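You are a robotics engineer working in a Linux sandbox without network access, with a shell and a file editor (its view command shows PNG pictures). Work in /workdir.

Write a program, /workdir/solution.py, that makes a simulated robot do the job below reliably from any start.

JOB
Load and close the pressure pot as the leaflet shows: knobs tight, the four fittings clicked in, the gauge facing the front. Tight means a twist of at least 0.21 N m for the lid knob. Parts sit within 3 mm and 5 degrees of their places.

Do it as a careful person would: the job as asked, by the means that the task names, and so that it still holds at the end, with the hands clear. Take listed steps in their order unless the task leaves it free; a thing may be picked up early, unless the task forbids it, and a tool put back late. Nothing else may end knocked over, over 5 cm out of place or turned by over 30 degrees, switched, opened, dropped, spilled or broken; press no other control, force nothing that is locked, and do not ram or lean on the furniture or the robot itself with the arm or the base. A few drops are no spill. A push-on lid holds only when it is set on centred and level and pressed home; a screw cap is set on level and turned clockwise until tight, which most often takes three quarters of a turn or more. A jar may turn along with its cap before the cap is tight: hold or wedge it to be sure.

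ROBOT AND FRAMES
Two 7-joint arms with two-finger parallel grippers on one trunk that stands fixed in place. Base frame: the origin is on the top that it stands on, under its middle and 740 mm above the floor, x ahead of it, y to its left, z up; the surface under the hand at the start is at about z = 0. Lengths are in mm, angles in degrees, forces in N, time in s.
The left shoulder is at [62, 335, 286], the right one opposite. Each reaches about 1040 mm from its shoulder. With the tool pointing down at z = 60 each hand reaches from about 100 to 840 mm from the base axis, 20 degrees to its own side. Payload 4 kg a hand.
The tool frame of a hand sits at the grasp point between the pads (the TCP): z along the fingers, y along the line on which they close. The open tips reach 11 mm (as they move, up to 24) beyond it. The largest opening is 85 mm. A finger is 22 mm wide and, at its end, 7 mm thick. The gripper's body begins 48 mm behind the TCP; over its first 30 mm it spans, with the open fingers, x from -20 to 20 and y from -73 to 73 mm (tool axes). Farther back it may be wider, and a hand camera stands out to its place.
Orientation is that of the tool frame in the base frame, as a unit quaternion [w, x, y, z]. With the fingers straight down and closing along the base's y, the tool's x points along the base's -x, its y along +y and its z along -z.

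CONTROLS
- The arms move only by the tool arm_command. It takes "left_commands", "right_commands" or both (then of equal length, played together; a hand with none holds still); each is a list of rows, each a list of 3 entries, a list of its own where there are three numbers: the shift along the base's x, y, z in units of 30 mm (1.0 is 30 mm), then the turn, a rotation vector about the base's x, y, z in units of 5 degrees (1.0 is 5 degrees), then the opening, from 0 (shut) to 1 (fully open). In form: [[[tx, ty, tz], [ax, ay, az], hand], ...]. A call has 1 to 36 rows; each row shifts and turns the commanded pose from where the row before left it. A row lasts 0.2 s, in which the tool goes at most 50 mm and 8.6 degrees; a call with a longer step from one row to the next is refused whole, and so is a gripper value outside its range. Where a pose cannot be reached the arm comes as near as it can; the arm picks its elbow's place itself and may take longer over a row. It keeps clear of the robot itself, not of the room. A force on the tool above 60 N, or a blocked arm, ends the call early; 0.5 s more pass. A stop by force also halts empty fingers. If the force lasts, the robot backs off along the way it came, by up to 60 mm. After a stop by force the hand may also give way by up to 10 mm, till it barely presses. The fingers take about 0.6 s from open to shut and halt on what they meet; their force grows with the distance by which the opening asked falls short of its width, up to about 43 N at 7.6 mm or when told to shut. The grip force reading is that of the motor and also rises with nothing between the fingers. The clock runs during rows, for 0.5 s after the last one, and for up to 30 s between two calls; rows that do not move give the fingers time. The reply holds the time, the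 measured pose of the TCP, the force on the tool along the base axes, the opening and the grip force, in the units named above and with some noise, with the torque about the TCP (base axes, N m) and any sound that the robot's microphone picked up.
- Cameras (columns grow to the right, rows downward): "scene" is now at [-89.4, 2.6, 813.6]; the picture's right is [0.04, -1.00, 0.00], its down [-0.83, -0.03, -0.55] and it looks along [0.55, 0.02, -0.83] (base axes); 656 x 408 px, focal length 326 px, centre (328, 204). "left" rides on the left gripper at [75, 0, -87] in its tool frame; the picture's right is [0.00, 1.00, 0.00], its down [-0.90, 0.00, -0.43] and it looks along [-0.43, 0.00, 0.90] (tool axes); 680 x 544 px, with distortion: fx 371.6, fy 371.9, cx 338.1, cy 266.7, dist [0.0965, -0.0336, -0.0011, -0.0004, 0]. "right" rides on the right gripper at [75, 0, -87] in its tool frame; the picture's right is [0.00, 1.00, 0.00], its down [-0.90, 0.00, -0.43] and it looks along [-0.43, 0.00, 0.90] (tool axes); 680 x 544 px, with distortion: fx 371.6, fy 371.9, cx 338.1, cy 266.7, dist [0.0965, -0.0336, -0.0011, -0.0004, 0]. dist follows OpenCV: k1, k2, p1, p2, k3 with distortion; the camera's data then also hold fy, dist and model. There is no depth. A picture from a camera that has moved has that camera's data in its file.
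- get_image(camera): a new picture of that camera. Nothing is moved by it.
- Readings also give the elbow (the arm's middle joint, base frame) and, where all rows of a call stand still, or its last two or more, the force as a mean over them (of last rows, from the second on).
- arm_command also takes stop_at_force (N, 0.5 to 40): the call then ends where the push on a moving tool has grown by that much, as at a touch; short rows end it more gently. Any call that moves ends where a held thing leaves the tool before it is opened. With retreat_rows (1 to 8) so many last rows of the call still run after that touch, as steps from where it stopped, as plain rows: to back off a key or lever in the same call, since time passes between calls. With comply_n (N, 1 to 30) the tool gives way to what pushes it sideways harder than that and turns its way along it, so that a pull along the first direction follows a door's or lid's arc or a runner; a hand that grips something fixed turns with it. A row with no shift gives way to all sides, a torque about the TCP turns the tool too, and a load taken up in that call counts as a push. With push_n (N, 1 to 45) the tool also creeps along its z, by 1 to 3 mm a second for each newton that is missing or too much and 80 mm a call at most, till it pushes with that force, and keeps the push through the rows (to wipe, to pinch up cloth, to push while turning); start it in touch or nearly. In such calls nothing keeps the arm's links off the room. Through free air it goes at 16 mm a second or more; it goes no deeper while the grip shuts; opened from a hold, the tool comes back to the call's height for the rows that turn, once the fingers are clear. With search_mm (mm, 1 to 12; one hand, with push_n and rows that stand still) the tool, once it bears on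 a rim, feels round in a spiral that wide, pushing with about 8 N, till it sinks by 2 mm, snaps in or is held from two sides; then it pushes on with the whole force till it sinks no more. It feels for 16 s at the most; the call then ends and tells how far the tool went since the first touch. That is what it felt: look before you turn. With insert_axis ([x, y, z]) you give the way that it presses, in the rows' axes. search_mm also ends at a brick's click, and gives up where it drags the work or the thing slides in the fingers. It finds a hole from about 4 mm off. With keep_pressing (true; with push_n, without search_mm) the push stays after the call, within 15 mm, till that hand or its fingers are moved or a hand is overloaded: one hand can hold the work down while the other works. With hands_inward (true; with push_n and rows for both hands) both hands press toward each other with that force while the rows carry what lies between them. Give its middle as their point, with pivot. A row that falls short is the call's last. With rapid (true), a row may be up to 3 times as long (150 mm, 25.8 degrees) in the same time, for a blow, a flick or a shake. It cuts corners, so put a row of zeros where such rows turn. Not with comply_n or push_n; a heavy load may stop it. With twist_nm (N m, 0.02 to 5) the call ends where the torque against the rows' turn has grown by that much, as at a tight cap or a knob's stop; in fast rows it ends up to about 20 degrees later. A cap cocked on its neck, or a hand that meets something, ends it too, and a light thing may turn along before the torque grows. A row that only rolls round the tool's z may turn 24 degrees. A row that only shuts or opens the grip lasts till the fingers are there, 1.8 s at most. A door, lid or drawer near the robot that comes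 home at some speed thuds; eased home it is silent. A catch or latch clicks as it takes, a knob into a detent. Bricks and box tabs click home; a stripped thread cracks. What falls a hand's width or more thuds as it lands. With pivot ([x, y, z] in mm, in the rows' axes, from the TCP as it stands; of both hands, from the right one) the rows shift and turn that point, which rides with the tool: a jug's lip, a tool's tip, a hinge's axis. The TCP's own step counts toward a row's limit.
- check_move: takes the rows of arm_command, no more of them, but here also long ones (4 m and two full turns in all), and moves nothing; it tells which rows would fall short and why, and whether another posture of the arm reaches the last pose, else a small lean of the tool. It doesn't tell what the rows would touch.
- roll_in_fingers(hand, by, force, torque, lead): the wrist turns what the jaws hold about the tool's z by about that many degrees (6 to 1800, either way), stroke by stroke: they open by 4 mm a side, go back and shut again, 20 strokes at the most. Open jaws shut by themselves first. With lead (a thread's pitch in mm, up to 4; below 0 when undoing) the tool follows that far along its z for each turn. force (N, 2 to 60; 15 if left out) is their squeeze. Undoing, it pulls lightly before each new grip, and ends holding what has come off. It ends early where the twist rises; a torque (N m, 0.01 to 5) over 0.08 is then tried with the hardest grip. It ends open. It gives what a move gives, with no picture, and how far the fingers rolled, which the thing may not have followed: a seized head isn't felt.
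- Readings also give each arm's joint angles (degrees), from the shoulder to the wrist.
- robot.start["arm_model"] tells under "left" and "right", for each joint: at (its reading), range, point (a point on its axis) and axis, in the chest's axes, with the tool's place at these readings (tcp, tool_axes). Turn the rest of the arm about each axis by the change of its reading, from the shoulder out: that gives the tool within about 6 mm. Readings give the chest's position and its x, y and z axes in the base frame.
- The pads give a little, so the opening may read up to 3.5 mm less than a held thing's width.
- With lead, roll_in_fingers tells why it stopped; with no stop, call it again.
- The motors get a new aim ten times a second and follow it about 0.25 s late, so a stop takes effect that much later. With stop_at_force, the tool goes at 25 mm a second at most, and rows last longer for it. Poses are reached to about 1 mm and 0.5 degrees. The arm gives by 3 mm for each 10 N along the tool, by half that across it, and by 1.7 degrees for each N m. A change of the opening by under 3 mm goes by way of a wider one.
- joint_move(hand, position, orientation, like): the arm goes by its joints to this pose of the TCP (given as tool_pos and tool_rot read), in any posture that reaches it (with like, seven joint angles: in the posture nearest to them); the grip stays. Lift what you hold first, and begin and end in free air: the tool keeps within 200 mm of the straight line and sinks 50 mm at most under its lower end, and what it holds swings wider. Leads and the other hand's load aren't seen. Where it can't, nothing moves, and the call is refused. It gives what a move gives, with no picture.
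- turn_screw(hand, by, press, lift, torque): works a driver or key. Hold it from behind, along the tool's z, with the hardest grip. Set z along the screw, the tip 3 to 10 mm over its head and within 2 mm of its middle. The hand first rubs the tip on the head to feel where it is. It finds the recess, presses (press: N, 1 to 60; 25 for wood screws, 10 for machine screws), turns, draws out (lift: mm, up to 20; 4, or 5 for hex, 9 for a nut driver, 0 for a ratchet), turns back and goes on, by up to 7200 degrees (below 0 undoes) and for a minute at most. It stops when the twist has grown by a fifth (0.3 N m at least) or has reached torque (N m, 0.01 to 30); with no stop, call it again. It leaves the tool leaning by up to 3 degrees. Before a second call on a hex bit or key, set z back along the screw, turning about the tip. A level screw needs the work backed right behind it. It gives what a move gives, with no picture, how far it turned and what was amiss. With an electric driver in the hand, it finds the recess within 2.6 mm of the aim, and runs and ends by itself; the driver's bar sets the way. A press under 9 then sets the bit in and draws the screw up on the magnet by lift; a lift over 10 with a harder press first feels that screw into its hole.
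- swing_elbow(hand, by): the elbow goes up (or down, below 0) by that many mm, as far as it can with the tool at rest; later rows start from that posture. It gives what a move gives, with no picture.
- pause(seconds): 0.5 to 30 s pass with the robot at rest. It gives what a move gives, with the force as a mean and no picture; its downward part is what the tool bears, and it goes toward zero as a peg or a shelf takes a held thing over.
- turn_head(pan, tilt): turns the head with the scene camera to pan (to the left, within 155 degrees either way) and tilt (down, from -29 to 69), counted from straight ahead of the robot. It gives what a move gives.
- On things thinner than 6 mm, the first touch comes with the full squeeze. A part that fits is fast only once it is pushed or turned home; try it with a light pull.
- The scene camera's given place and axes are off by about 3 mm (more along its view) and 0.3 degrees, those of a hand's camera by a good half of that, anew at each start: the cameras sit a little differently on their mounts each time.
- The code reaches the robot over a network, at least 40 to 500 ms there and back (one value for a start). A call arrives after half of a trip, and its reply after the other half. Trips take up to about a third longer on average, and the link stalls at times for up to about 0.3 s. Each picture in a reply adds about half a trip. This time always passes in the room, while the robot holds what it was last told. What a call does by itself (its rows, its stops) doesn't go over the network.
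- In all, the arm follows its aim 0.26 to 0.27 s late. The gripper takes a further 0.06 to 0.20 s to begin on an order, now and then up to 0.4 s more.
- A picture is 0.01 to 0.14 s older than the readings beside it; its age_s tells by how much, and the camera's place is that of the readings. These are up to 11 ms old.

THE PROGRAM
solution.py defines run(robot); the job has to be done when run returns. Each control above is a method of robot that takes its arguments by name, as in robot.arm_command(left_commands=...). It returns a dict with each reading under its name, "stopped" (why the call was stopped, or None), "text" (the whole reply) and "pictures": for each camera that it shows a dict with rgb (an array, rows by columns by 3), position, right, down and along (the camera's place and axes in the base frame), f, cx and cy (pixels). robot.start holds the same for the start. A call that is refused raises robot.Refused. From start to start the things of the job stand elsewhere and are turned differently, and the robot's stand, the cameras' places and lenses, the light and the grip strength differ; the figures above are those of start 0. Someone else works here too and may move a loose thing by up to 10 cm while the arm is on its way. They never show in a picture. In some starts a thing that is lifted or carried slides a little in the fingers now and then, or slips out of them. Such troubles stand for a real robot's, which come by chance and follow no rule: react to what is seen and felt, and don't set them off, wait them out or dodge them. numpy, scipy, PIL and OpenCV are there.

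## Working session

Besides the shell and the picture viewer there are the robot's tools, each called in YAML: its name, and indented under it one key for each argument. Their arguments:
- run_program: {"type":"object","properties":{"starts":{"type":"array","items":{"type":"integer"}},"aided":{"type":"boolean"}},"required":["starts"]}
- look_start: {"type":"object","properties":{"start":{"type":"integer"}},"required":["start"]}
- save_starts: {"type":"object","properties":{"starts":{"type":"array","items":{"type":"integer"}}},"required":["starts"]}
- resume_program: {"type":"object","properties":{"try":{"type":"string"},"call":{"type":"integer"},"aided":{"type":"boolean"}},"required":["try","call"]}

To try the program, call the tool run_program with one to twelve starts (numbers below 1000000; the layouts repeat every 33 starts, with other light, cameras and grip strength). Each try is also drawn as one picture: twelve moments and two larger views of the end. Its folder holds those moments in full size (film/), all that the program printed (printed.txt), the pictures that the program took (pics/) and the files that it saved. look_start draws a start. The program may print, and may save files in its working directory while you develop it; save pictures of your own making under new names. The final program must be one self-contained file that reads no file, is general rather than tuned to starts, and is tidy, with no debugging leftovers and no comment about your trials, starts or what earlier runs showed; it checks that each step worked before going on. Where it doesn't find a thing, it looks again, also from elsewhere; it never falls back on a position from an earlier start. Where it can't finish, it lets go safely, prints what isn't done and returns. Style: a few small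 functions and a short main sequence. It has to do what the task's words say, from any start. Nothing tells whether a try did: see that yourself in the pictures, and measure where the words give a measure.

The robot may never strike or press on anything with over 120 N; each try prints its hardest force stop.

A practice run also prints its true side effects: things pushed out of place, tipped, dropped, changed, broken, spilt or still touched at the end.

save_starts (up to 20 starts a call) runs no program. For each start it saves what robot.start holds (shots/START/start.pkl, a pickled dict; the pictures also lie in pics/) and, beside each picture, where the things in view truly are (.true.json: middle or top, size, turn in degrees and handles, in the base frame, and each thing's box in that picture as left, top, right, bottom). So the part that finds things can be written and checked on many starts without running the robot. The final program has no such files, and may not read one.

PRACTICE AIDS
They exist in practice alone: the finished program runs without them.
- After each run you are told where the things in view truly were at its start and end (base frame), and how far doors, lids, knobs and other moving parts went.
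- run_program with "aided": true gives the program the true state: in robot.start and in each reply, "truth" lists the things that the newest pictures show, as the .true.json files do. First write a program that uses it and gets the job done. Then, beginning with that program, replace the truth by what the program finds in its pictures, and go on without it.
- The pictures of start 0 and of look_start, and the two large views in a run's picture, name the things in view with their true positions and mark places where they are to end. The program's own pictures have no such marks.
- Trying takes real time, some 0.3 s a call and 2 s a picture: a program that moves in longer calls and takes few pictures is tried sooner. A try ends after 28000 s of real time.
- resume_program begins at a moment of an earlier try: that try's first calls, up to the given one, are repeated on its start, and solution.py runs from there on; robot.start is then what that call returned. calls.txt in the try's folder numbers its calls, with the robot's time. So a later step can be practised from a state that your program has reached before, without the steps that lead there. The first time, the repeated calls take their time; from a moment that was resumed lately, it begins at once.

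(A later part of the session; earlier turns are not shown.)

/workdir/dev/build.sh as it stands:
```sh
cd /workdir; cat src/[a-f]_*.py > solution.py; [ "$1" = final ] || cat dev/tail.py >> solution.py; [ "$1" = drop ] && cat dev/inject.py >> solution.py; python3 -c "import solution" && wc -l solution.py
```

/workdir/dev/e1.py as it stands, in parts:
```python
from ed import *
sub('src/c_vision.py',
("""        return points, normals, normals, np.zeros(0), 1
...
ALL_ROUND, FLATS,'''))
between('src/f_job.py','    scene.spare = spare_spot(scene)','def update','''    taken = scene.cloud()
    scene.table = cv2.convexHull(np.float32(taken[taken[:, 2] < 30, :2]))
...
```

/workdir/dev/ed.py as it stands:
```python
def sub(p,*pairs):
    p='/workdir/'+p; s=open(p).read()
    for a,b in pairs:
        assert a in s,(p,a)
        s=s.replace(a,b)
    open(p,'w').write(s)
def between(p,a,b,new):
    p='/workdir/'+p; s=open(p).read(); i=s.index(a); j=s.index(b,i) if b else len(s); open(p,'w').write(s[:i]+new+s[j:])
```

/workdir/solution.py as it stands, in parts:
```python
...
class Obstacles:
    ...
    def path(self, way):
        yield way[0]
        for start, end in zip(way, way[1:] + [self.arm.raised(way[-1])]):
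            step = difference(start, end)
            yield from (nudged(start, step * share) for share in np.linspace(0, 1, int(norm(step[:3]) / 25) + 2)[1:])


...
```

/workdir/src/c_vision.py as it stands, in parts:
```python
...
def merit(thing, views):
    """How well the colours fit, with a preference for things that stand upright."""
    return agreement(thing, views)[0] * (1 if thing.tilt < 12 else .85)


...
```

```bash
cd /workdir && sed -n 580,600p solution.py; echo ...; sed -n 1290,1452p solution.py
```

```text
    """How well the colours fit, with a preference for things that stand upright."""
    return agreement(thing, views)[0] * (1 if thing.tilt < 12 else .85)


def climbed(thing, views, size, free=False):
    """The thing moved, on its support unless it is free, in ever finer steps to where its colours fit best."""
    best = merit(thing, views)
    for step in size / np.array([6, 12, 24]):
        frame = shift(*thing.centre) @ turn('z', heading(thing.pose[:3, 1]))
        steps = np.diag([step] * 3 + [(120 if free else 60) * step / size] * 3)[list(range(6)) if free else [0, 1, 5]]
        for move in [frame @ motion(sign * each) @ inv(frame) for each in steps for sign in (1, -1)] * 2:
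            while (score := merit(trial := thing.at(move @ thing.pose), views)) > best + .005:
                thing, best = trial, score
    return thing


def best_fits(groups, views, free=False):
    """The best few of groups of guessed poses, each fitted to the views."""
    leaders = []
    for group in groups:
        scores = np.array([merit(thing, views) for thing in group])
...
        while name in ('lid', 'knob', *CLICKING) and not home(2) and height() < before - 2 and not astray():
            before = height()
            arm.command([STILL] * 4, push_n=18, search_mm=4, insert_axis=[0, 0, -1])
        if home(SEATS[name].slack):
            return
        arm.move(shift(z=rim + 6 - height()) @ arm.pose, 8)
    raise Failed(f'the {name} does not go into its place')


def set_down(scene, arm, pose):
    """Sets the held thing down at this pose on the table or, if the arm does not get there, right below the hand."""
    with contextlib.suppress(Failed):
        travel(scene, arm, way_out(arm, pose @ inv(arm.held.pose), 15)[2])
    if arm.held:
        with contextlib.suppress(Failed):
            arm.slide(shift(z=-2 - arm.lowest(arm.pose)) @ arm.pose, 4, stop_at_force=4)
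    let_go(arm, arm.held_width + 12)


def transfer(scene, thing, views, plan, target):
    """Picks the thing up and leaves it where the plan says, or after a mishap on the spare spot.
    Tells whether it has gone into its place."""
    arm, arm.released = plan.arm, None
    try:
        pick(scene, thing, plan, views)
        if norm(plan.target[:3, 3] - target[:3, 3]) > 1:
            set_down(scene, arm, plan.target)
            return False
        travel(scene, arm, arm.within_reach(shift(z=SEATS[thing.name].depth + 50) @ plan.target @ plan.grip))
        seat(arm, plan.target @ plan.grip)
        let_go(arm, arm.width + 9)
        return 'pop' not in arm.heard
    finally:
        if arm.held:
            obstacles = Obstacles(scene, arm, thing)
            set_down(scene, arm, min(laid_out(thing, next(spare_spots(scene, thing))), key=lambda pose: obstacles.risk(
                way_out(arm, shift(z=5) @ pose @ plan.grip, 15), arm.width + 12)))
        if arm.released:
            thing.pose, thing.sunk = landing(arm.released, target)


def landing(thing, target):
    """Where to look for a thing that has left the hand: in its place if it was near it, else on the table below."""
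    if norm(thing.pose[:2, 3] - target[:2, 3]) < 70 and thing.pose[2, 3] > target[2, 3] - 15:
        return shift(*target[:3, 3]) @ turn('z', heading(thing.pose[:3, 0])), True
    return shift(z=-thing.bottom) @ thing.pose, False


def place_of(scene, name, spot=(0, 0)):
    """The pose in which a part belongs; the spot is in the frame of the pot or, for the fittings, of the lid."""
    pot = scene.named('pot')
    x, y, _ = apply((scene.named('lid') if name in CLICKING else pot).pose, (*spot, 0))
    return shift(x, y, SEATS[name].foot) @ turn('z', heading(pot.pose[:3, 0]))


def install(scene, name, spot=(0, 0)):
    """Fetches a part and puts it in its place, till a close look shows it there."""
    target, tried, seated = place_of(scene, name, spot), [], False
    for attempt in range(20):
        if attempt - len(tried) > 4:
            break
        try:
            thing, views = locate(scene, name, target, swing=(-1) ** attempt * 5 * (attempt % 7))
            if in_place(thing, target) and (seated or name not in CLICKING):
                scene.loose.remove(thing)
                return scene.placed.append(Thing(name, thing.pose, True))
            if not (plan := any_plan(scene, thing, target, tried)):
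                raise Failed(f'there is no safe grip on the {name}')
            tried, seated = tried + [(thing.pose @ plan.grip, plan.opening)], False
            seated = transfer(scene, thing, views, plan, target)
        except Failed as trouble:
            print(f'{trouble}; trying again')
    raise Failed(f'the {name} could not be put in')


# ---------------------------------------------------------------- the knobs

TIGHT = .34  # N m: well over the 0.21 that are asked, as the torque reading is noisy
PITCH, STROKE = 1.25, 240


def screw(arm, angle, pace, **options):
    """Turns the tool clockwise by pace degrees a row, following the thread. Tells whether it was stopped."""
    return arm.command([(0, 0, -pace * PITCH / 360, 0, 0, -pace)] * max(1, round(angle / pace)), **options)


def run_down(arm):
    """Spins the gripped knob down to just above the lid."""
    for _ in range(5):
        if screw(arm, STROKE, 20, twist_nm=.25):
            return
        arm.grip(46)
        arm.command([(0, 0, 0, 0, 0, STROKE / 12)] * 12)
        arm.grip(0)
    screw(arm, 180, 6, twist_nm=.25)


def nip_up(arm):
    """Turns the gripped knob for at most a stroke, till it is tight. Tells whether it was tight already."""
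    start = arm.pose
    for _ in range(12):
        arm.command([(0, 0, 0, 0, 0, -1)] * 2 + [STILL] * 3)
        turned = (heading((inv(start) @ arm.pose)[:2, 0]) + 20) % 360 - 20
        if arm.twist > TIGHT or turned > STROKE - 10:
            break
        if arm.twist < .1:
            screw(arm, STROKE - 5 - turned, 2.5, twist_nm=.2)
    return arm.twist > TIGHT and turned < 12


def work_knob(scene, knob, action):
    """Grips a knob on its stud from above, with the wrist wound back for a full stroke, and does the action."""
    studs = apply(scene.named('pot').pose, [(*stud, knob.pose[2, 3]) for stud in STUDS])
    stud = studs[norm(studs - knob.centre, axis=1).argmin()]
    grip = grip_pose((0, 0, 16), 31.5, below=5)
    poses = [shift(*stud) @ turn('z', heading(knob.pose[:3, 0]) + spin) @ grip for spin in FLATS]

    def cost(arm, pose):
        wound = abs(arm.posture(pose)[6] * arm.sign + STROKE / 2) / 10
        return wound + (arm is not scene.busy) + arm.strain(pose @ turn('z', STROKE / 2))

    arm, pose = min(itertools.product(scene.arms, poses), key=lambda choice: cost(*choice))
    arm.grip(46)
    travel(scene, arm, shift(z=30) @ pose)
    arm.creep(pose)
    arm.grip(0)
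    result = action(arm)
    knob.pose = arm.pose @ inv(grip)
    let_go(arm, 46)
    return result


def tighten_knobs(scene):
    """Runs all knobs down, then tightens them in rounds till each holds the twist without turning."""
    knobs = [thing for thing in scene.placed if thing.name == 'knob']
    for knob in knobs:
        work_knob(scene, knob, run_down)
    if not any(all([work_knob(scene, knob, nip_up) for knob in knobs]) for _ in range(8)):
        raise Failed('the knobs do not get tight')
    lid = scene.named('lid')
    lid.pose = refit(scene, lid, look_at(scene, scene.busy, lid.centre, 280, 3)).pose
    if not in_place(lid, place_of(scene, 'lid')):
        raise Failed('the lid does not sit right')


# ---------------------------------------------------------------- the job

def run(robot):
    scene = Scene(robot)
    steps = [('finding the parts', take_stock)]
    steps += [(name, install, name) for name in ('bottle', 'strainer', 'seal', 'lid')]
    steps += [('knob', install, 'knob', stud) for stud in STUDS] + [('tightening the knobs', tighten_knobs)]
    steps += [('tube', install, 'tube')] + [(name, install, name, socket) for name, socket in SOCKETS.items()]
    try:
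        while steps:
            _, step, *arguments = steps[0]
            step(scene, *arguments)
            del steps[0]
    except (Failed, robot.Refused) as trouble:
        print(f'Stopped: {trouble}. Not done:', ', '.join(title for title, *_ in steps))
    with contextlib.suppress(Failed, robot.Refused):
        scene.busy.grip(scene.busy.width + 10)
        cross(scene, scene.busy, scene.busy.rest)
```

```bash
cd /workdir && python3 - <<'E'
import sys; sys.path.insert(0,'dev')
from ed import sub
sub('src/c_vision.py',("merit(trial := thing.at","merit(moved := thing.at"),("thing, best = trial, score","thing, best = moved, score"))
sub('src/f_job.py',("        if attempt - len(tried) > 4:\n","        if attempt - len(tried) > 4:  # so many attempts did not even get as far as a grip\n"))
E
bash dev/build.sh final; grep -n "moved" solution.py | head; awk 'length>120' solution.py | wc -l; rm -rf src_v25; cp -r src src_v25; cp solution.py dev/final_v25.py
```

```text
1452 solution.py
452:    """The thing moved onto its edges. spread: how far it may be off in each shift and turn about its centre."""
585:    """The thing moved, on its support unless it is free, in ever finer steps to where its colours fit best."""
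591:            while (score := merit(moved := thing.at(move @ thing.pose), views)) > best + .005:
592:                thing, best = moved, score
817:        """How low an empty hand may fly: over anything that someone may have moved, or that is not yet known."""
1243:        raise Failed(f'the {thing.name} has moved')
0
```

run_program:
  starts: [69,70,71,72,73,74,75,76,77,78,79,80]

```text
start 69: the program ran to its end; ended at 1529 s after 654 calls; force stops 0; side effects: none; picture: runs/025_start69/film.png
truly, at the start (base frame, mm): sealant bottle middle [476.0, 87.0, 57.0], turned -30.0 degrees; neck strainer middle [338.0, 45.0, 48.0], turned -90.0 degrees; lid seal middle [294.0, 192.0, 16.0], turned -96.0 degrees; pot lid middle [235.0, -339.0, 28.0], turned 114.0 degrees; lid knob middle [278.0, 75.0, 12.0], turned -58.0 degrees; lid knob middle [287.0, -37.0, 12.0], turned 73.0 degrees; lid knob middle [269.0, -140.0, 12.0], turned -171.0 degrees; dip tube middle [584.0, 186.0, 90.0], turned -120.0 degrees; pressure gauge middle [309.0, -264.0, 15.0], turned -53.0 degrees; safety valve middle [514.0, -59.0, 24.0], turned 34.0 degrees; air regulator middle [507.0, -131.0, 26.0], turned 174.0 degrees; fittings rack middle [490.0, -299.0, 13.0], turned -94.0 degrees; leaflet middle [681.0, -260.0, 133.0], turned -89.0 degrees; lid rest middle [266.0, -269.0, 6.0], turned -89.0 degrees; strainer rack middle [340.0, 305.0, 43.0], turned -90.0 degrees; seal rest middle [294.0, 192.0, 6.0], turned -96.0 degrees
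truly, at the end (base frame, mm): pot lid middle [408.0, -31.0, 154.0], turned -90.0 degrees; lid knob middle [447.0, 43.0, 154.0], turned -67.0 degrees; lid knob middle [342.0, -30.0, 154.0], turned -5.0 degrees; lid knob middle [447.0, -103.0, 154.0], turned 124.0 degrees; dip tube middle [421.0, -31.0, 123.0], turned -49.0 degrees; pressure gauge middle [462.0, -31.0, 179.0], turned -89.0 degrees; safety valve middle [398.0, -64.0, 169.0], turned -31.0 degrees; air regulator middle [398.0, 2.0, 171.0], turned -20.0 degrees; strainer rack middle [340.0, 305.0, 43.0], turned -90.0 degrees

start 70: the program ran to its end; ended at 1548 s after 666 calls; force stops 0; side effects: none; picture: runs/025_start70/film.png
truly, at the start (base frame, mm): sealant bottle middle [491.0, 406.0, 57.0], turned 165.0 degrees; neck strainer middle [150.0, 374.0, 48.0], turned 39.0 degrees; lid seal middle [308.0, 330.0, 16.0], turned -105.0 degrees; pot lid middle [243.0, -191.0, 27.0], turned -137.0 degrees; lid knob middle [270.0, 147.0, 12.0], turned -78.0 degrees; lid knob middle [344.0, -9.0, 12.0], turned -128.0 degrees; lid knob middle [275.0, 36.0, 12.0], turned -154.0 degrees; dip tube middle [465.0, 313.0, 90.0], turned -111.0 degrees; pressure gauge middle [432.0, -5.0, 34.0], turned -42.0 degrees; safety valve middle [226.0, 11.0, 24.0], turned 84.0 degrees; air regulator middle [508.0, -196.0, 26.0], turned -131.0 degrees; tube stand middle [465.0, 313.0, 70.0], turned -111.0 degrees; leaflet middle [649.0, -100.0, 133.0], turned -90.0 degrees; strainer rack middle [290.0, 455.0, 43.0], turned -90.0 degrees; seal rest middle [308.0, 330.0, 6.0], turned -105.0 degrees; fittings rack middle [435.0, -120.0, 13.0], turned -90.0 degrees
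truly, at the end (base frame, mm): pot lid middle [358.0, 120.0, 154.0], turned -90.0 degrees; lid knob middle [292.0, 120.0, 154.0], turned -82.0 degrees; lid knob middle [397.0, 47.0, 154.0], turned -177.0 degrees; lid knob middle [397.0, 193.0, 154.0], turned 2.0 degrees; dip tube middle [370.0, 120.0, 123.0], turned -163.0 degrees; pressure gauge middle [411.0, 120.0, 179.0], turned -90.0 degrees; safety valve middle [347.0, 87.0, 169.0], turned 82.0 degrees; air regulator middle [347.0, 153.0, 171.0], turned -3.0 degrees; strainer rack middle [290.0, 455.0, 43.0], turned -90.0 degrees; seal rest middle [309.0, 330.0, 6.0], turned -105.0 degrees
the fingers did not close on the lid; trying again

start 71: the program ran to its end; ended at 1452 s after 635 calls; force stops 0; side effects: none; picture: runs/025_start71/film.png
truly, at the start (base frame, mm): sealant bottle middle [556.0, 253.0, 57.0], turned -48.0 degrees; neck strainer middle [493.0, 572.0, 48.0], turned 155.0 degrees; lid seal middle [228.0, 361.0, 16.0], turned -79.0 degrees; pot lid middle [234.0, -174.0, 25.0], turned -15.0 degrees; lid knob middle [203.0, 171.0, 12.0], turned -87.0 degrees; lid knob middle [330.0, 116.0, 12.0], turned -90.0 degrees; lid knob middle [265.0, 179.0, 12.0], turned 110.0 degrees; dip tube middle [583.0, 428.0, 90.0], turned -113.0 degrees; pressure gauge middle [375.0, 29.0, 34.0], turned 85.0 degrees; safety valve middle [204.0, 36.0, 24.0], turned 132.0 degrees; air regulator middle [395.0, 96.0, 34.0], turned -74.0 degrees; fittings rack middle [426.0, -1.0, 13.0], turned -75.0 degrees; lid rest middle [283.0, -73.0, 6.0], turned -105.0 degrees; strainer rack middle [340.0, 505.0, 43.0], turned -90.0 degrees; leaflet middle [675.0, -95.0, 133.0], turned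 -88.0 degrees; tube stand middle [583.0, 428.0, 70.0], turned -113.0 degrees
truly, at the end (base frame, mm): lid seal middle [420.0, 169.0, 131.0], turned -171.0 degrees; pot lid middle [407.0, 170.0, 154.0], turned -90.0 degrees; lid knob middle [447.0, 97.0, 154.0], turned -116.0 degrees; lid knob middle [342.0, 170.0, 154.0], turned -139.0 degrees; lid knob middle [447.0, 243.0, 154.0], turned 66.0 degrees; dip tube middle [420.0, 169.0, 123.0], turned -154.0 degrees; pressure gauge middle [461.0, 169.0, 179.0], turned -90.0 degrees; safety valve middle [397.0, 137.0, 169.0], turned 106.0 degrees; air regulator middle [397.0, 203.0, 171.0], turned 135.0 degrees; strainer rack middle [340.0, 505.0, 43.0], turned -90.0 degrees; seal rest middle [228.0, 361.0, 6.0], turned -79.0 degrees

start 72: the program ran to its end; ended at 1590 s after 681 calls; force stops 0; side effects: none; picture: runs/025_start72/film.png
truly, at the start (base frame, mm): sealant bottle middle [155.0, 165.0, 57.0], turned 166.0 degrees; neck strainer middle [309.0, 225.0, 48.0], turned -117.0 degrees; lid seal middle [418.0, 169.0, 16.0], turned -82.0 degrees; pot lid middle [248.0, -354.0, 25.0], turned -108.0 degrees; lid knob middle [290.0, 45.0, 12.0], turned -102.0 degrees; lid knob middle [241.0, -16.0, 12.0], turned -170.0 degrees; lid knob middle [323.0, -100.0, 12.0], turned -57.0 degrees; dip tube middle [475.0, 304.0, 90.0], turned -110.0 degrees; pressure gauge middle [432.0, -203.0, 34.0], turned -121.0 degrees; safety valve middle [550.0, 31.0, 24.0], turned -61.0 degrees; air regulator middle [438.0, -140.0, 26.0], turned -66.0 degrees; leaflet middle [670.0, -312.0, 133.0], turned -93.0 degrees; seal rest middle [418.0, 169.0, 6.0], turned -82.0 degrees; fittings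 rack middle [485.0, -270.0, 13.0], turned -90.0 degrees; strainer rack middle [340.0, 305.0, 43.0], turned -90.0 degrees; tube stand middle [475.0, 304.0, 70.0], turned -110.0 degrees
truly, at the end (base frame, mm): lid seal middle [421.0, -30.0, 131.0], turned 92.0 degrees; pot lid middle [408.0, -31.0, 154.0], turned -90.0 degrees; lid knob middle [447.0, 43.0, 154.0], turned -56.0 degrees; lid knob middle [447.0, -103.0, 154.0], turned 118.0 degrees; lid knob middle [342.0, -30.0, 154.0], turned -140.0 degrees; dip tube middle [420.0, -31.0, 123.0], turned -160.0 degrees; pressure gauge middle [461.0, -31.0, 179.0], turned -90.0 degrees; safety valve middle [397.0, -64.0, 169.0], turned 177.0 degrees; air regulator middle [397.0, 2.0, 171.0], turned 155.0 degrees; strainer rack middle [340.0, 305.0, 43.0], turned -90.0 degrees
the bottle slipped out of the fingers; trying again
the bottle slipped out of the fingers; trying again

start 73: the program ran to its end; ended at 1487 s after 607 calls; force stops 0; side effects: none; picture: runs/025_start73/film.png
truly, at the start (base frame, mm): sealant bottle middle [143.0, -95.0, 57.0], turned -11.0 degrees; neck strainer middle [407.0, 152.0, 48.0], turned -73.0 degrees; lid seal middle [285.0, -91.0, 16.0], turned -12.0 degrees; pot lid middle [727.0, -148.0, 31.0], turned -136.0 degrees; lid knob middle [504.0, -16.0, 12.0], turned -169.0 degrees; lid knob middle [479.0, -103.0, 12.0], turned 2.0 degrees; lid knob middle [567.0, -59.0, 12.0], turned -42.0 degrees; dip tube middle [244.0, 102.0, 90.0], turned 31.0 degrees; pressure gauge middle [581.0, 55.0, 34.0], turned -105.0 degrees; safety valve middle [485.0, 155.0, 24.0], turned -142.0 degrees; air regulator middle [668.0, 218.0, 26.0], turned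 -105.0 degrees; seal rest middle [285.0, -91.0, 6.0], turned -12.0 degrees; tube stand middle [244.0, 102.0, 70.0], turned 31.0 degrees; lid rest middle [673.0, -112.0, 6.0], turned 4.0 degrees; leaflet middle [700.0, 349.0, 133.0], turned 0.0 degrees; strainer rack middle [145.0, -10.0, 43.0], turned 0.0 degrees
truly, at the end (base frame, mm): lid seal middle [479.0, 70.0, 131.0], turned -94.0 degrees; pot lid middle [479.0, 58.0, 154.0], turned 0.0 degrees; lid knob middle [480.0, -8.0, 154.0], turned 147.0 degrees; lid knob middle [407.0, 97.0, 154.0], turned -144.0 degrees; lid knob middle [553.0, 97.0, 154.0], turned -90.0 degrees; dip tube middle [479.0, 70.0, 123.0], turned 121.0 degrees; pressure gauge middle [479.0, 111.0, 179.0], turned -1.0 degrees; safety valve middle [512.0, 47.0, 169.0], turned -76.0 degrees; air regulator middle [446.0, 47.0, 171.0], turned 18.0 degrees

start 74: the program ran to its end; ended at 1712 s after 704 calls; force stops 0; side effects: none; picture: runs/025_start74/film.png
truly, at the start (base frame, mm): sealant bottle middle [443.0, 313.0, 57.0], turned -116.0 degrees; neck strainer middle [547.0, 389.0, 48.0], turned 167.0 degrees; lid seal middle [301.0, 319.0, 16.0], turned -82.0 degrees; pot lid middle [283.0, -134.0, 31.0], turned -171.0 degrees; lid knob middle [192.0, 97.0, 12.0], turned 168.0 degrees; lid knob middle [239.0, 186.0, 12.0], turned -117.0 degrees; lid knob middle [270.0, 16.0, 12.0], turned -117.0 degrees; dip tube middle [459.0, 425.0, 90.0], turned -86.0 degrees; pressure gauge middle [269.0, 59.0, 17.0], turned -144.0 degrees; safety valve middle [557.0, -115.0, 24.0], turned 104.0 degrees; air regulator middle [421.0, -125.0, 12.0], turned -48.0 degrees; fittings rack middle [466.0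, -59.0, 13.0], turned -76.0 degrees; tube stand middle [459.0, 425.0, 70.0], turned -86.0 degrees; lid rest middle [322.0, -136.0, 6.0], turned -101.0 degrees; strainer rack middle [340.0, 455.0, 43.0], turned -90.0 degrees; leaflet middle [687.0, -114.0, 133.0], turned -89.0 degrees
truly, at the end (base frame, mm): pot lid middle [408.0, 119.0, 154.0], turned -90.0 degrees; lid knob middle [447.0, 47.0, 154.0], turned 118.0 degrees; lid knob middle [342.0, 120.0, 154.0], turned -70.0 degrees; lid knob middle [447.0, 193.0, 154.0], turned -4.0 degrees; dip tube middle [421.0, 119.0, 123.0], turned -172.0 degrees; pressure gauge middle [462.0, 119.0, 179.0], turned -89.0 degrees; safety valve middle [398.0, 86.0, 169.0], turned 162.0 degrees; air regulator middle [398.0, 152.0, 171.0], turned 48.0 degrees; strainer rack middle [340.0, 455.0, 43.0], turned -90.0 degrees; tube stand middle [459.0, 425.0, 70.0], turned -86.0 degrees
the fingers did not close on the knob; trying again
the regulator slipped out of the fingers; trying again

start 75: the program ran to its end; ended at 1608 s after 637 calls; force stops 0; side effects: none; picture: runs/025_start75/film.png
truly, at the start (base frame, mm): sealant bottle middle [489.0, 361.0, 57.0], turned -96.0 degrees; neck strainer middle [569.0, 73.0, 48.0], turned 9.0 degrees; lid seal middle [268.0, 182.0, 16.0], turned -84.0 degrees; pot lid middle [249.0, -276.0, 26.0], turned -89.0 degrees; lid knob middle [211.0, 6.0, 12.0], turned -101.0 degrees; lid knob middle [315.0, 14.0, 12.0], turned 45.0 degrees; lid knob middle [268.0, -58.0, 12.0], turned -105.0 degrees; dip tube middle [441.0, 272.0, 90.0], turned -68.0 degrees; pressure gauge middle [436.0, -145.0, 34.0], turned -26.0 degrees; safety valve middle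 [415.0, -264.0, 24.0], turned 127.0 degrees; air regulator middle [565.0, -285.0, 26.0], turned -121.0 degrees; tube stand middle [441.0, 272.0, 70.0], turned -68.0 degrees; strainer rack middle [340.0, 305.0, 43.0], turned -90.0 degrees; fittings rack middle [485.0, -270.0, 13.0], turned -90.0 degrees; lid rest middle [324.0, -202.0, 6.0], turned -90.0 degrees; seal rest middle [268.0, 182.0, 6.0], turned -84.0 degrees
truly, at the end (base frame, mm): pot lid middle [407.0, -30.0, 154.0], turned -90.0 degrees; lid knob middle [447.0, -103.0, 154.0], turned 178.0 degrees; lid knob middle [342.0, -30.0, 154.0], turned 37.0 degrees; lid knob middle [447.0, 43.0, 154.0], turned 57.0 degrees; dip tube middle [420.0, -30.0, 123.0], turned -113.0 degrees; pressure gauge middle [461.0, -30.0, 179.0], turned -91.0 degrees; safety valve middle [397.0, -63.0, 169.0], turned -162.0 degrees; air regulator middle [397.0, 3.0, 171.0], turned 176.0 degrees; strainer rack middle [340.0, 305.0, 43.0], turned -90.0 degrees

start 76: the program ran to its end; ended at 1616 s after 624 calls; force stops 0; side effects: none; picture: runs/025_start76/film.png
truly, at the start (base frame, mm): sealant bottle middle [542.0, 294.0, 57.0], turned 30.0 degrees; neck strainer middle [207.0, 125.0, 48.0], turned 165.0 degrees; lid seal middle [407.0, 269.0, 16.0], turned -94.0 degrees; pot lid middle [293.0, -236.0, 31.0], turned 85.0 degrees; lid knob middle [270.0, 220.0, 12.0], turned -102.0 degrees; lid knob middle [299.0, 129.0, 12.0], turned 124.0 degrees; lid knob middle [240.0, -47.0, 12.0], turned -65.0 degrees; dip tube middle [448.0, 390.0, 90.0], turned -94.0 degrees; pressure gauge middle [439.0, -140.0, 34.0], turned 116.0 degrees; safety valve middle [435.0, -213.0, 24.0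], turned 172.0 degrees; air regulator middle [507.0, 8.0, 26.0], turned 139.0 degrees; tube stand middle [448.0, 390.0, 70.0], turned -94.0 degrees; strainer rack middle [340.0, 405.0, 43.0], turned -90.0 degrees; seal rest middle [407.0, 269.0, 6.0], turned -94.0 degrees; lid rest middle [342.0, -195.0, 6.0], turned -88.0 degrees; fittings rack middle [498.0, -213.0, 13.0], turned -82.0 degrees
truly, at the end (base frame, mm): pot lid middle [408.0, 71.0, 154.0], turned -90.0 degrees; lid knob middle [447.0, 143.0, 154.0], turned -113.0 degrees; lid knob middle [342.0, 70.0, 154.0], turned 105.0 degrees; lid knob middle [447.0, -3.0, 154.0], turned 123.0 degrees; dip tube middle [421.0, 71.0, 123.0], turned 119.0 degrees; pressure gauge middle [462.0, 71.0, 179.0], turned -90.0 degrees; safety valve middle [398.0, 38.0, 169.0], turned -157.0 degrees; air regulator middle [398.0, 104.0, 171.0], turned -70.0 degrees; strainer rack middle [340.0, 405.0, 43.0], turned -90.0 degrees; tube stand middle [448.0, 390.0, 70.0], turned -94.0 degrees

start 77: the program ran to its end; ended at 1738 s after 705 calls; force stops 0; side effects: none; picture: runs/025_start77/film.png
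truly, at the start (base frame, mm): sealant bottle middle [463.0, 162.0, 57.0], turned 69.0 degrees; neck strainer middle [117.0, -59.0, 48.0], turned -108.0 degrees; lid seal middle [355.0, -13.0, 16.0], turned 7.0 degrees; pot lid middle [796.0, -214.0, 26.0], turned 96.0 degrees; lid knob middle [424.0, -169.0, 12.0], turned 5.0 degrees; lid knob middle [486.0, -119.0, 12.0], turned -12.0 degrees; lid knob middle [610.0, -106.0, 12.0], turned 14.0 degrees; dip tube middle [317.0, 155.0, 90.0], turned -25.0 degrees; pressure gauge middle [672.0, 65.0, 34.0], turned -151.0 degrees; safety valve middle [647.0, -179.0, 24.0], turned 149.0 degrees; air regulator middle [919.0, 123.0, 26.0], turned -75.0 degrees; tube stand middle [317.0, 155.0, 70.0], turned -25.0 degrees; seal rest middle [355.0, -13.0, 6.0], turned 7.0 degrees; strainer rack middle [195.0, -60.0, 43.0], turned 0.0 degrees; leaflet middle [750.0, 299.0, 133.0], turned 0.0 degrees; fittings rack middle [723.0, 116.0, 13.0], turned 11.0 degrees
truly, at the end (base frame, mm): lid seal middle [530.0, 19.0, 131.0], turned 84.0 degrees; pot lid middle [529.0, 7.0, 154.0], turned 0.0 degrees; lid knob middle [603.0, 47.0, 154.0], turned 84.0 degrees; lid knob middle [530.0, -58.0, 154.0], turned -34.0 degrees; lid knob middle [457.0, 47.0, 154.0], turned -150.0 degrees; dip tube middle [529.0, 19.0, 123.0], turned 48.0 degrees; pressure gauge middle [529.0, 60.0, 179.0], turned 0.0 degrees; safety valve middle [562.0, -4.0, 169.0], turned -98.0 degrees; air regulator middle [496.0, -4.0, 171.0], turned -34.0 degrees
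the lid has moved; trying again
the valve slipped out of the fingers; trying again

start 78: the program ran to its end; ended at 1536 s after 661 calls; force stops 0; side effects: none; picture: runs/025_start78/film.png
truly, at the start (base frame, mm): sealant bottle middle [488.0, 152.0, 57.0], turned 173.0 degrees; neck strainer middle [596.0, 152.0, 48.0], turned -163.0 degrees; lid seal middle [243.0, 171.0, 16.0], turned -67.0 degrees; pot lid middle [271.0, -361.0, 27.0], turned 50.0 degrees; lid knob middle [277.0, 24.0, 12.0], turned 100.0 degrees; lid knob middle [295.0, -35.0, 12.0], turned -79.0 degrees; lid knob middle [216.0, -154.0, 12.0], turned 105.0 degrees; dip tube middle [476.0, 289.0, 90.0], turned -111.0 degrees; pressure gauge middle [374.0, -163.0, 34.0], turned 43.0 degrees; safety valve middle [205.0, -98.0, 24.0], turned -100.0 degrees; air regulator middle [518.0, -33.0, 26.0], turned 3.0 degrees; fittings rack middle [485.0, -270.0, 13.0], turned -90.0 degrees; tube stand middle [476.0, 289.0, 70.0], turned -111.0 degrees; strainer rack middle [340.0, 305.0, 43.0], turned -90.0 degrees; leaflet middle [666.0, -284.0, 133.0], turned -89.0 degrees; lid rest middle [343.0, -306.0, 6.0], turned -112.0 degrees
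truly, at the end (base frame, mm): pot lid middle [407.0, -31.0, 154.0], turned -90.0 degrees; lid knob middle [447.0, 43.0, 154.0], turned 119.0 degrees; lid knob middle [342.0, -30.0, 154.0], turned -128.0 degrees; lid knob middle [447.0, -103.0, 154.0], turned -2.0 degrees; dip tube middle [419.0, -31.0, 123.0], turned -61.0 degrees; pressure gauge middle [460.0, -31.0, 179.0], turned -90.0 degrees; safety valve middle [396.0, -64.0, 169.0], turned -51.0 degrees; air regulator middle [396.0, 2.0, 171.0], turned 94.0 degrees; strainer rack middle [340.0, 305.0, 43.0], turned -90.0 degrees

start 79: the program ran to its end; ended at 1414 s after 615 calls; force stops 0; side effects: none; picture: runs/025_start79/film.png
truly, at the start (base frame, mm): sealant bottle middle [385.0, 388.0, 57.0], turned 163.0 degrees; neck strainer middle [430.0, 522.0, 48.0], turned -51.0 degrees; lid seal middle [225.0, 361.0, 16.0], turned -117.0 degrees; pot lid middle [268.0, -60.0, 31.0], turned 0.0 degrees; lid knob middle [200.0, 235.0, 12.0], turned -119.0 degrees; lid knob middle [207.0, 167.0, 12.0], turned -171.0 degrees; lid knob middle [152.0, 136.0, 12.0], turned -76.0 degrees; dip tube middle [485.0, 416.0, 90.0], turned -106.0 degrees; pressure gauge middle [441.0, 70.0, 34.0], turned 105.0 degrees; safety valve middle [502.0, -95.0, 24.0], turned 50.0 degrees; air regulator middle [148.0, 26.0, 26.0], turned 174.0 degrees; fittings rack middle [435.0, -70.0, 13.0], turned -90.0 degrees; lid rest middle [267.0, -30.0, 6.0], turned -79.0 degrees; leaflet middle [634.0, -20.0, 133.0], turned -89.0 degrees; strainer rack middle [290.0, 505.0, 43.0], turned -90.0 degrees; tube stand middle [485.0, 416.0, 70.0], turned -106.0 degrees
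truly, at the end (base frame, mm): pot lid middle [357.0, 169.0, 154.0], turned -90.0 degrees; lid knob middle [397.0, 243.0, 154.0], turned -113.0 degrees; lid knob middle [292.0, 170.0, 154.0], turned 111.0 degrees; lid knob middle [397.0, 97.0, 154.0], turned -114.0 degrees; dip tube middle [370.0, 169.0, 123.0], turned -145.0 degrees; pressure gauge middle [411.0, 169.0, 179.0], turned -90.0 degrees; safety valve middle [347.0, 136.0, 169.0], turned 110.0 degrees; air regulator middle [347.0, 202.0, 171.0], turned -150.0 degrees; strainer rack middle [290.0, 505.0, 43.0], turned -90.0 degrees; seal rest middle [225.0, 361.0, 6.0], turned -117.0 degrees; tube stand middle [485.0, 416.0, 70.0], turned -106.0 degrees

start 80: the program ran to its end; ended at 1597 s after 665 calls; force stops 0; side effects: none; picture: runs/025_start80/film.png
truly, at the start (base frame, mm): sealant bottle middle [622.0, 257.0, 57.0], turned 16.0 degrees; neck strainer middle [163.0, 327.0, 48.0], turned 6.0 degrees; lid seal middle [307.0, 235.0, 16.0], turned -88.0 degrees; pot lid middle [220.0, -217.0, 26.0], turned -87.0 degrees; lid knob middle [332.0, -3.0, 12.0], turned -99.0 degrees; lid knob middle [247.0, 104.0, 12.0], turned -76.0 degrees; lid knob middle [269.0, -22.0, 12.0], turned -77.0 degrees; dip tube middle [449.0, 341.0, 90.0], turned -103.0 degrees; pressure gauge middle [443.0, -68.0, 34.0], turned 112.0 degrees; safety valve middle [302.0, -60.0, 10.0], turned 35.0 degrees; air regulator middle [453.0, -287.0, 26.0], turned -50.0 degrees; tube stand middle [449.0, 341.0, 70.0], turned -103.0 degrees; fittings rack middle [466.0, -168.0, 13.0], turned -93.0 degrees; seal rest middle [307.0, 235.0, 6.0], turned -88.0 degrees; leaflet middle [652.0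, -87.0, 133.0], turned -82.0 degrees; lid rest middle [314.0, -154.0, 6.0], turned -72.0 degrees
truly, at the end (base frame, mm): lid seal middle [420.0, 70.0, 131.0], turned 1.0 degrees; pot lid middle [408.0, 71.0, 154.0], turned -90.0 degrees; lid knob middle [342.0, 70.0, 154.0], turned 163.0 degrees; lid knob middle [447.0, 143.0, 154.0], turned 74.0 degrees; lid knob middle [447.0, -3.0, 154.0], turned 1.0 degrees; dip tube middle [421.0, 71.0, 123.0], turned -134.0 degrees; pressure gauge middle [462.0, 71.0, 179.0], turned -90.0 degrees; safety valve middle [398.0, 38.0, 169.0], turned 30.0 degrees; air regulator middle [398.0, 104.0, 171.0], turned -14.0 degrees; strainer rack middle [340.0, 405.0, 43.0], turned -90.0 degrees
the fingers did not close on the knob; trying again
```

View /workdir/runs/025_start72/film.png

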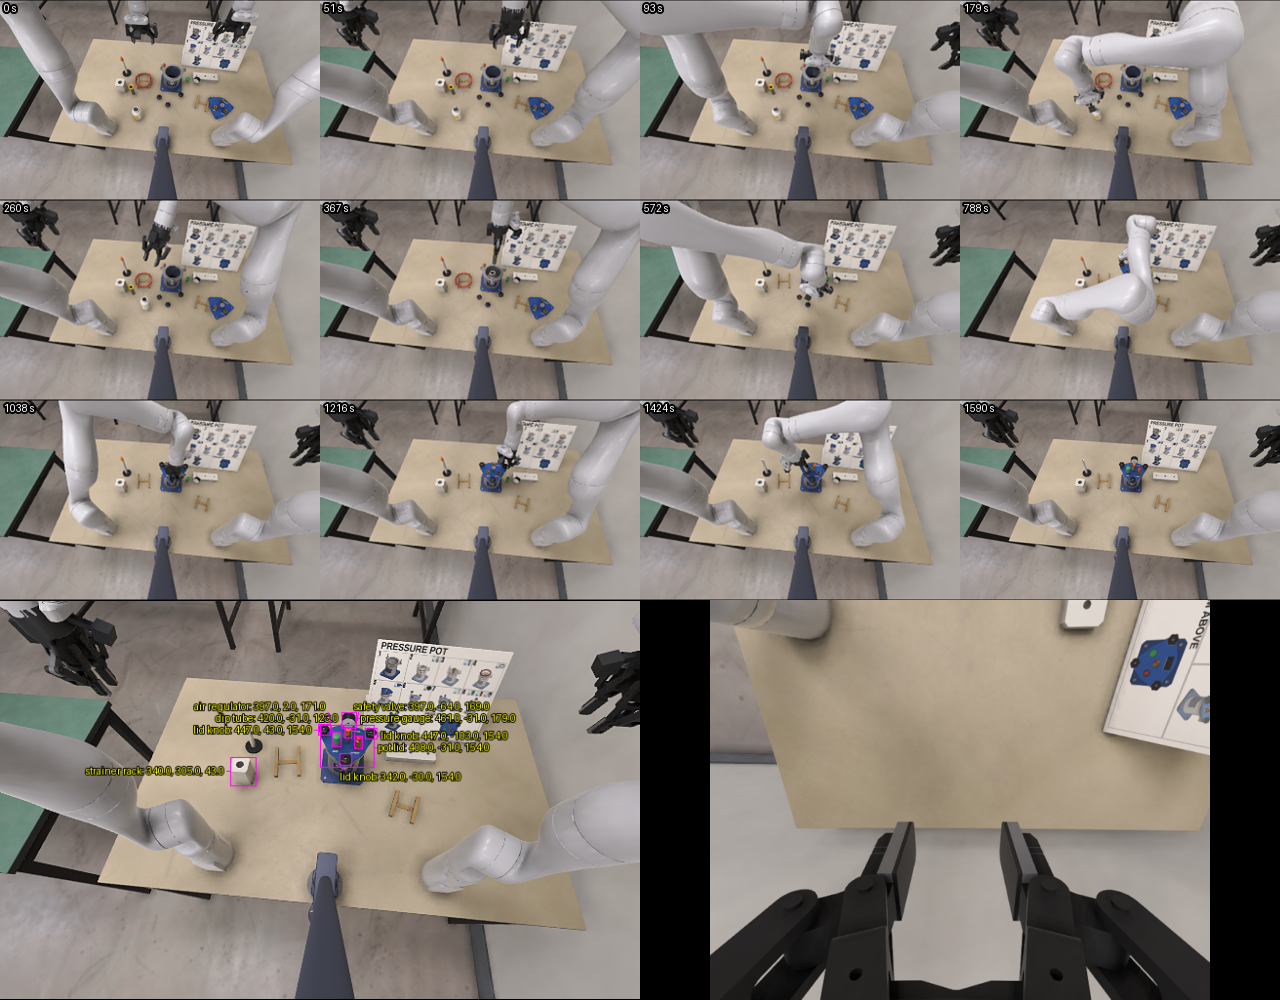

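```bash
cd /workdir; ls runs/025_start72 runs/025_start72/film; ls runs/025_start72/pics | wc -l; ls runs/025_start72/pics | head -20; cat runs/025_start72/printed.txt; head -5 runs/025_start72/calls.txt; df -h . | tail -1
```

```text
runs/025_start72:
calls.txt
film
film.png
pics
printed.txt
solution.py

runs/025_start72/film:
00_0s.png
01_51s.png
02_93s.png
03_179s.png
04_260s.png
05_367s.png
06_572s.png
07_788s.png
08_1038s.png
09_1216s.png
10_1424s.png
11_1590s.png
170
000_left.json
000_left.png
000_right.json
000_right.png
000_scene.json
000_scene.png
005_left.json
005_left.png
008_left.json
008_left.png
010_left.json
010_left.png
013_left.json
013_left.png
015_left.json
015_left.png
019_right.json
019_right.png
022_right.json
022_right.png
the bottle slipped out of the fingers; trying again
the bottle slipped out of the fingers; trying again
1 1.8 s arm_command
2 5.6 s joint_move
3 8.1 s joint_move
4 8.2 s get_image
5 11.3 s joint_move
/dev/vda        252G  3.8G   78G   5% /
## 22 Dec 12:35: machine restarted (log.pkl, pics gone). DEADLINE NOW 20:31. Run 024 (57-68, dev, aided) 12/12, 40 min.
```

```bash
cd /workdir; sed -n 1,140p runs/025_start72/calls.txt | awk '{printf "%s %s %s | ", $1,$2,$4} NR%6==0{print ""}'; sed -n 1225,1292p solution.py
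```

```text
1 1.8 arm_command | 2 5.6 joint_move | 3 8.1 joint_move | 4 8.2 get_image | 5 11.3 joint_move | 6 11.4 get_image | 
7 15.6 joint_move | 8 15.7 get_image | 9 21.4 joint_move | 10 21.5 get_image | 11 25.4 joint_move | 12 25.5 get_image | 
13 34.8 joint_move | 14 37.2 joint_move | 15 37.3 get_image | 16 40.4 joint_move | 17 40.5 get_image | 18 44.7 joint_move | 
19 44.8 get_image | 20 50.5 joint_move | 21 50.6 get_image | 22 54.4 joint_move | 23 54.5 get_image | 24 58.9 joint_move | 
25 60.2 arm_command | 26 60.3 get_image | 27 61.7 arm_command | 28 70.4 joint_move | 29 71.6 arm_command | 30 71.8 get_image | 
31 73.1 arm_command | 32 76.1 joint_move | 33 77.3 arm_command | 34 77.4 get_image | 35 78.8 arm_command | 36 81.7 joint_move | 
37 84.7 joint_move | 38 87.6 joint_move | 39 90.5 joint_move | 40 91.8 arm_command | 41 91.9 get_image | 42 93.2 arm_command | 
43 102.3 joint_move | 44 103.5 arm_command | 45 103.7 get_image | 46 105.1 arm_command | 47 111.9 joint_move | 48 113.1 arm_command | 
49 113.3 get_image | 50 146.3 joint_move | 51 149.1 joint_move | 52 152.5 joint_move | 53 155.9 joint_move | 54 156.0 get_image | 
55 166.2 joint_move | 56 166.3 get_image | 57 168.6 arm_command | 58 178.8 joint_move | 59 180.1 arm_command | 60 180.2 get_image | 
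61 181.7 arm_command | 62 185.1 arm_command | 63 187.0 arm_command | 64 188.2 arm_command | 65 189.5 arm_command | 66 190.7 arm_command | 
67 191.7 arm_command | 68 195.0 arm_command | 69 197.0 arm_command | 70 198.3 arm_command | 71 203.8 joint_move | 72 205.3 arm_command | 
73 208.1 joint_move | 74 208.2 get_image | 75 216.8 joint_move | 76 216.9 get_image | 77 219.5 arm_command | 78 228.8 joint_move | 
79 230.1 arm_command | 80 230.2 get_image | 81 231.7 arm_command | 82 234.9 arm_command | 83 236.8 arm_command | 84 238.0 arm_command | 
85 239.6 arm_command | 86 241.8 arm_command | 87 243.0 arm_command | 88 245.2 arm_command | 89 247.2 joint_move | 90 248.6 arm_command | 
91 248.7 get_image | 92 250.4 arm_command | 93 260.2 joint_move | 94 261.9 arm_command | 95 262.1 get_image | 96 264.2 arm_command | 
97 268.5 joint_move | 98 269.8 arm_command | 99 269.9 get_image | 100 271.5 arm_command | 101 274.7 arm_command | 102 276.5 arm_command | 
103 277.8 arm_command | 104 279.0 arm_command | 105 282.2 arm_command | 106 284.3 arm_command | 107 285.6 arm_command | 108 287.8 joint_move | 
109 289.0 arm_command | 110 291.9 arm_command | 111 293.1 arm_command | 112 294.3 arm_command | 113 295.6 arm_command | 114 303.3 arm_command | 
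115 304.9 arm_command | 116 306.1 arm_command | 117 307.9 arm_command | 118 309.5 arm_command | 119 311.9 joint_move | 120 311.9 get_image | 
121 320.8 joint_move | 122 320.9 get_image | 123 326.1 joint_move | 124 326.2 get_image | 125 336.6 joint_move | 126 336.7 get_image | 
127 339.4 arm_command | 128 342.3 joint_move | 129 343.6 arm_command | 130 343.7 get_image | 131 345.2 arm_command | 132 348.7 arm_command | 
133 350.5 arm_command | 134 351.8 arm_command | 135 353.1 arm_command | 136 354.8 arm_command | 137 357.5 arm_command | 138 359.5 arm_command | 
139 361.0 arm_command | 140 366.9 joint_move |     points = np.vstack([solid.points for solid in thing.solids])
    return norm(apply(offset, points) - points, axis=1).max() < SEATS[thing.name].tolerance


# ---------------------------------------------------------------- picking and placing

# Where a part is tried after it has missed its hole: along the pads, in which it may have slid, and across them.
PROBES = (0, 0), (2.6, 0), (-2.6, 0), (0, 2), (0, -2), (5.2, 0), (-5.2, 0), (7.8, 0), (-7.8, 0)


def pick(scene, thing, plan, views):
    """Checks from just above that the thing is still there, grips it and lifts it clear."""
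    arm = plan.arm
    arm.grip(plan.opening)
    travel(scene, arm, way_out(arm, thing.pose @ plan.grip, 15, plan.retreat)[2])
    discount(scene, thing, last := [arm.look()])
    now = fitted(thing, last, (5, 5, .01, .01, .01, 5), (5, 3, 2, 1))
    if refuted(now, last, .2) and support(now, last) < .5 or norm(now.centre - thing.centre) > 6:
        raise Failed(f'the {thing.name} has moved')
    if norm(difference(thing.pose, better := refit(scene, thing, views + last).pose)) < 8:
        thing.pose = better
    grasp, lifted, clear = way_out(arm, thing.pose @ plan.grip, 15, plan.retreat)
    try:
        arm.move(clear)
        arm.move(lifted, 5, stop_at_force=8)
        arm.creep(grasp)
        arm.grip(0)
        if not -3.5 < arm.width - plan.width < 5:
            raise Failed(f'the fingers did not close on the {thing.name}')
    except Failed:
        let_go(arm, plan.opening, plan.retreat)
        raise
    arm.held, arm.held_width = Thing(thing.name, inv(plan.grip)), arm.width
    for pose in way_out(arm, grasp, lift_for(thing), plan.retreat)[1:]:
        arm.move(pose, 12)


def let_go(arm, opening, direction=UP):
    """Opens the fingers and draws the hand clear."""
    arm.grip(opening)
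    for pose in way_out(arm, arm.pose, 15, direction)[1:]:
        arm.slide(pose, 15)


def seat(arm, place):
    """Lowers the held part till the tool is at its place, feeling for the way in. The part stays in the hand."""
    name = arm.held.name
    rim = depth = SEATS[name].depth
    sideways = turn('z', heading(place[:3, 1]) - 90)[:3, :2]

    def height():
        return arm.pose[2, 3] - place[2, 3]

    def astray():
        return norm(arm.pose[:2, 3] - place[:2, 3]) > 11

    def home(slack):
        return 'snap' in arm.heard if name in CLICKING else rim - height() > depth - slack and not astray()

    for probe in PROBES:
        aim, arm.heard = shift(*sideways @ probe) @ place, ''
        if not arm.slide(shift(z=rim + 6) @ aim, 5, stop_at_force=5):
            arm.settle(shift(z=rim + 6) @ aim)
            arm.slide(shift(z=-4) @ aim, 4, stop_at_force=5)
        rim, before = max(rim, height()), 42
        while name in ('lid', 'knob', *CLICKING) and not home(2) and height() < before - 2 and not astray():
            before = height()
            arm.command([STILL] * 4, push_n=18, search_mm=4, insert_axis=[0, 0, -1])
```

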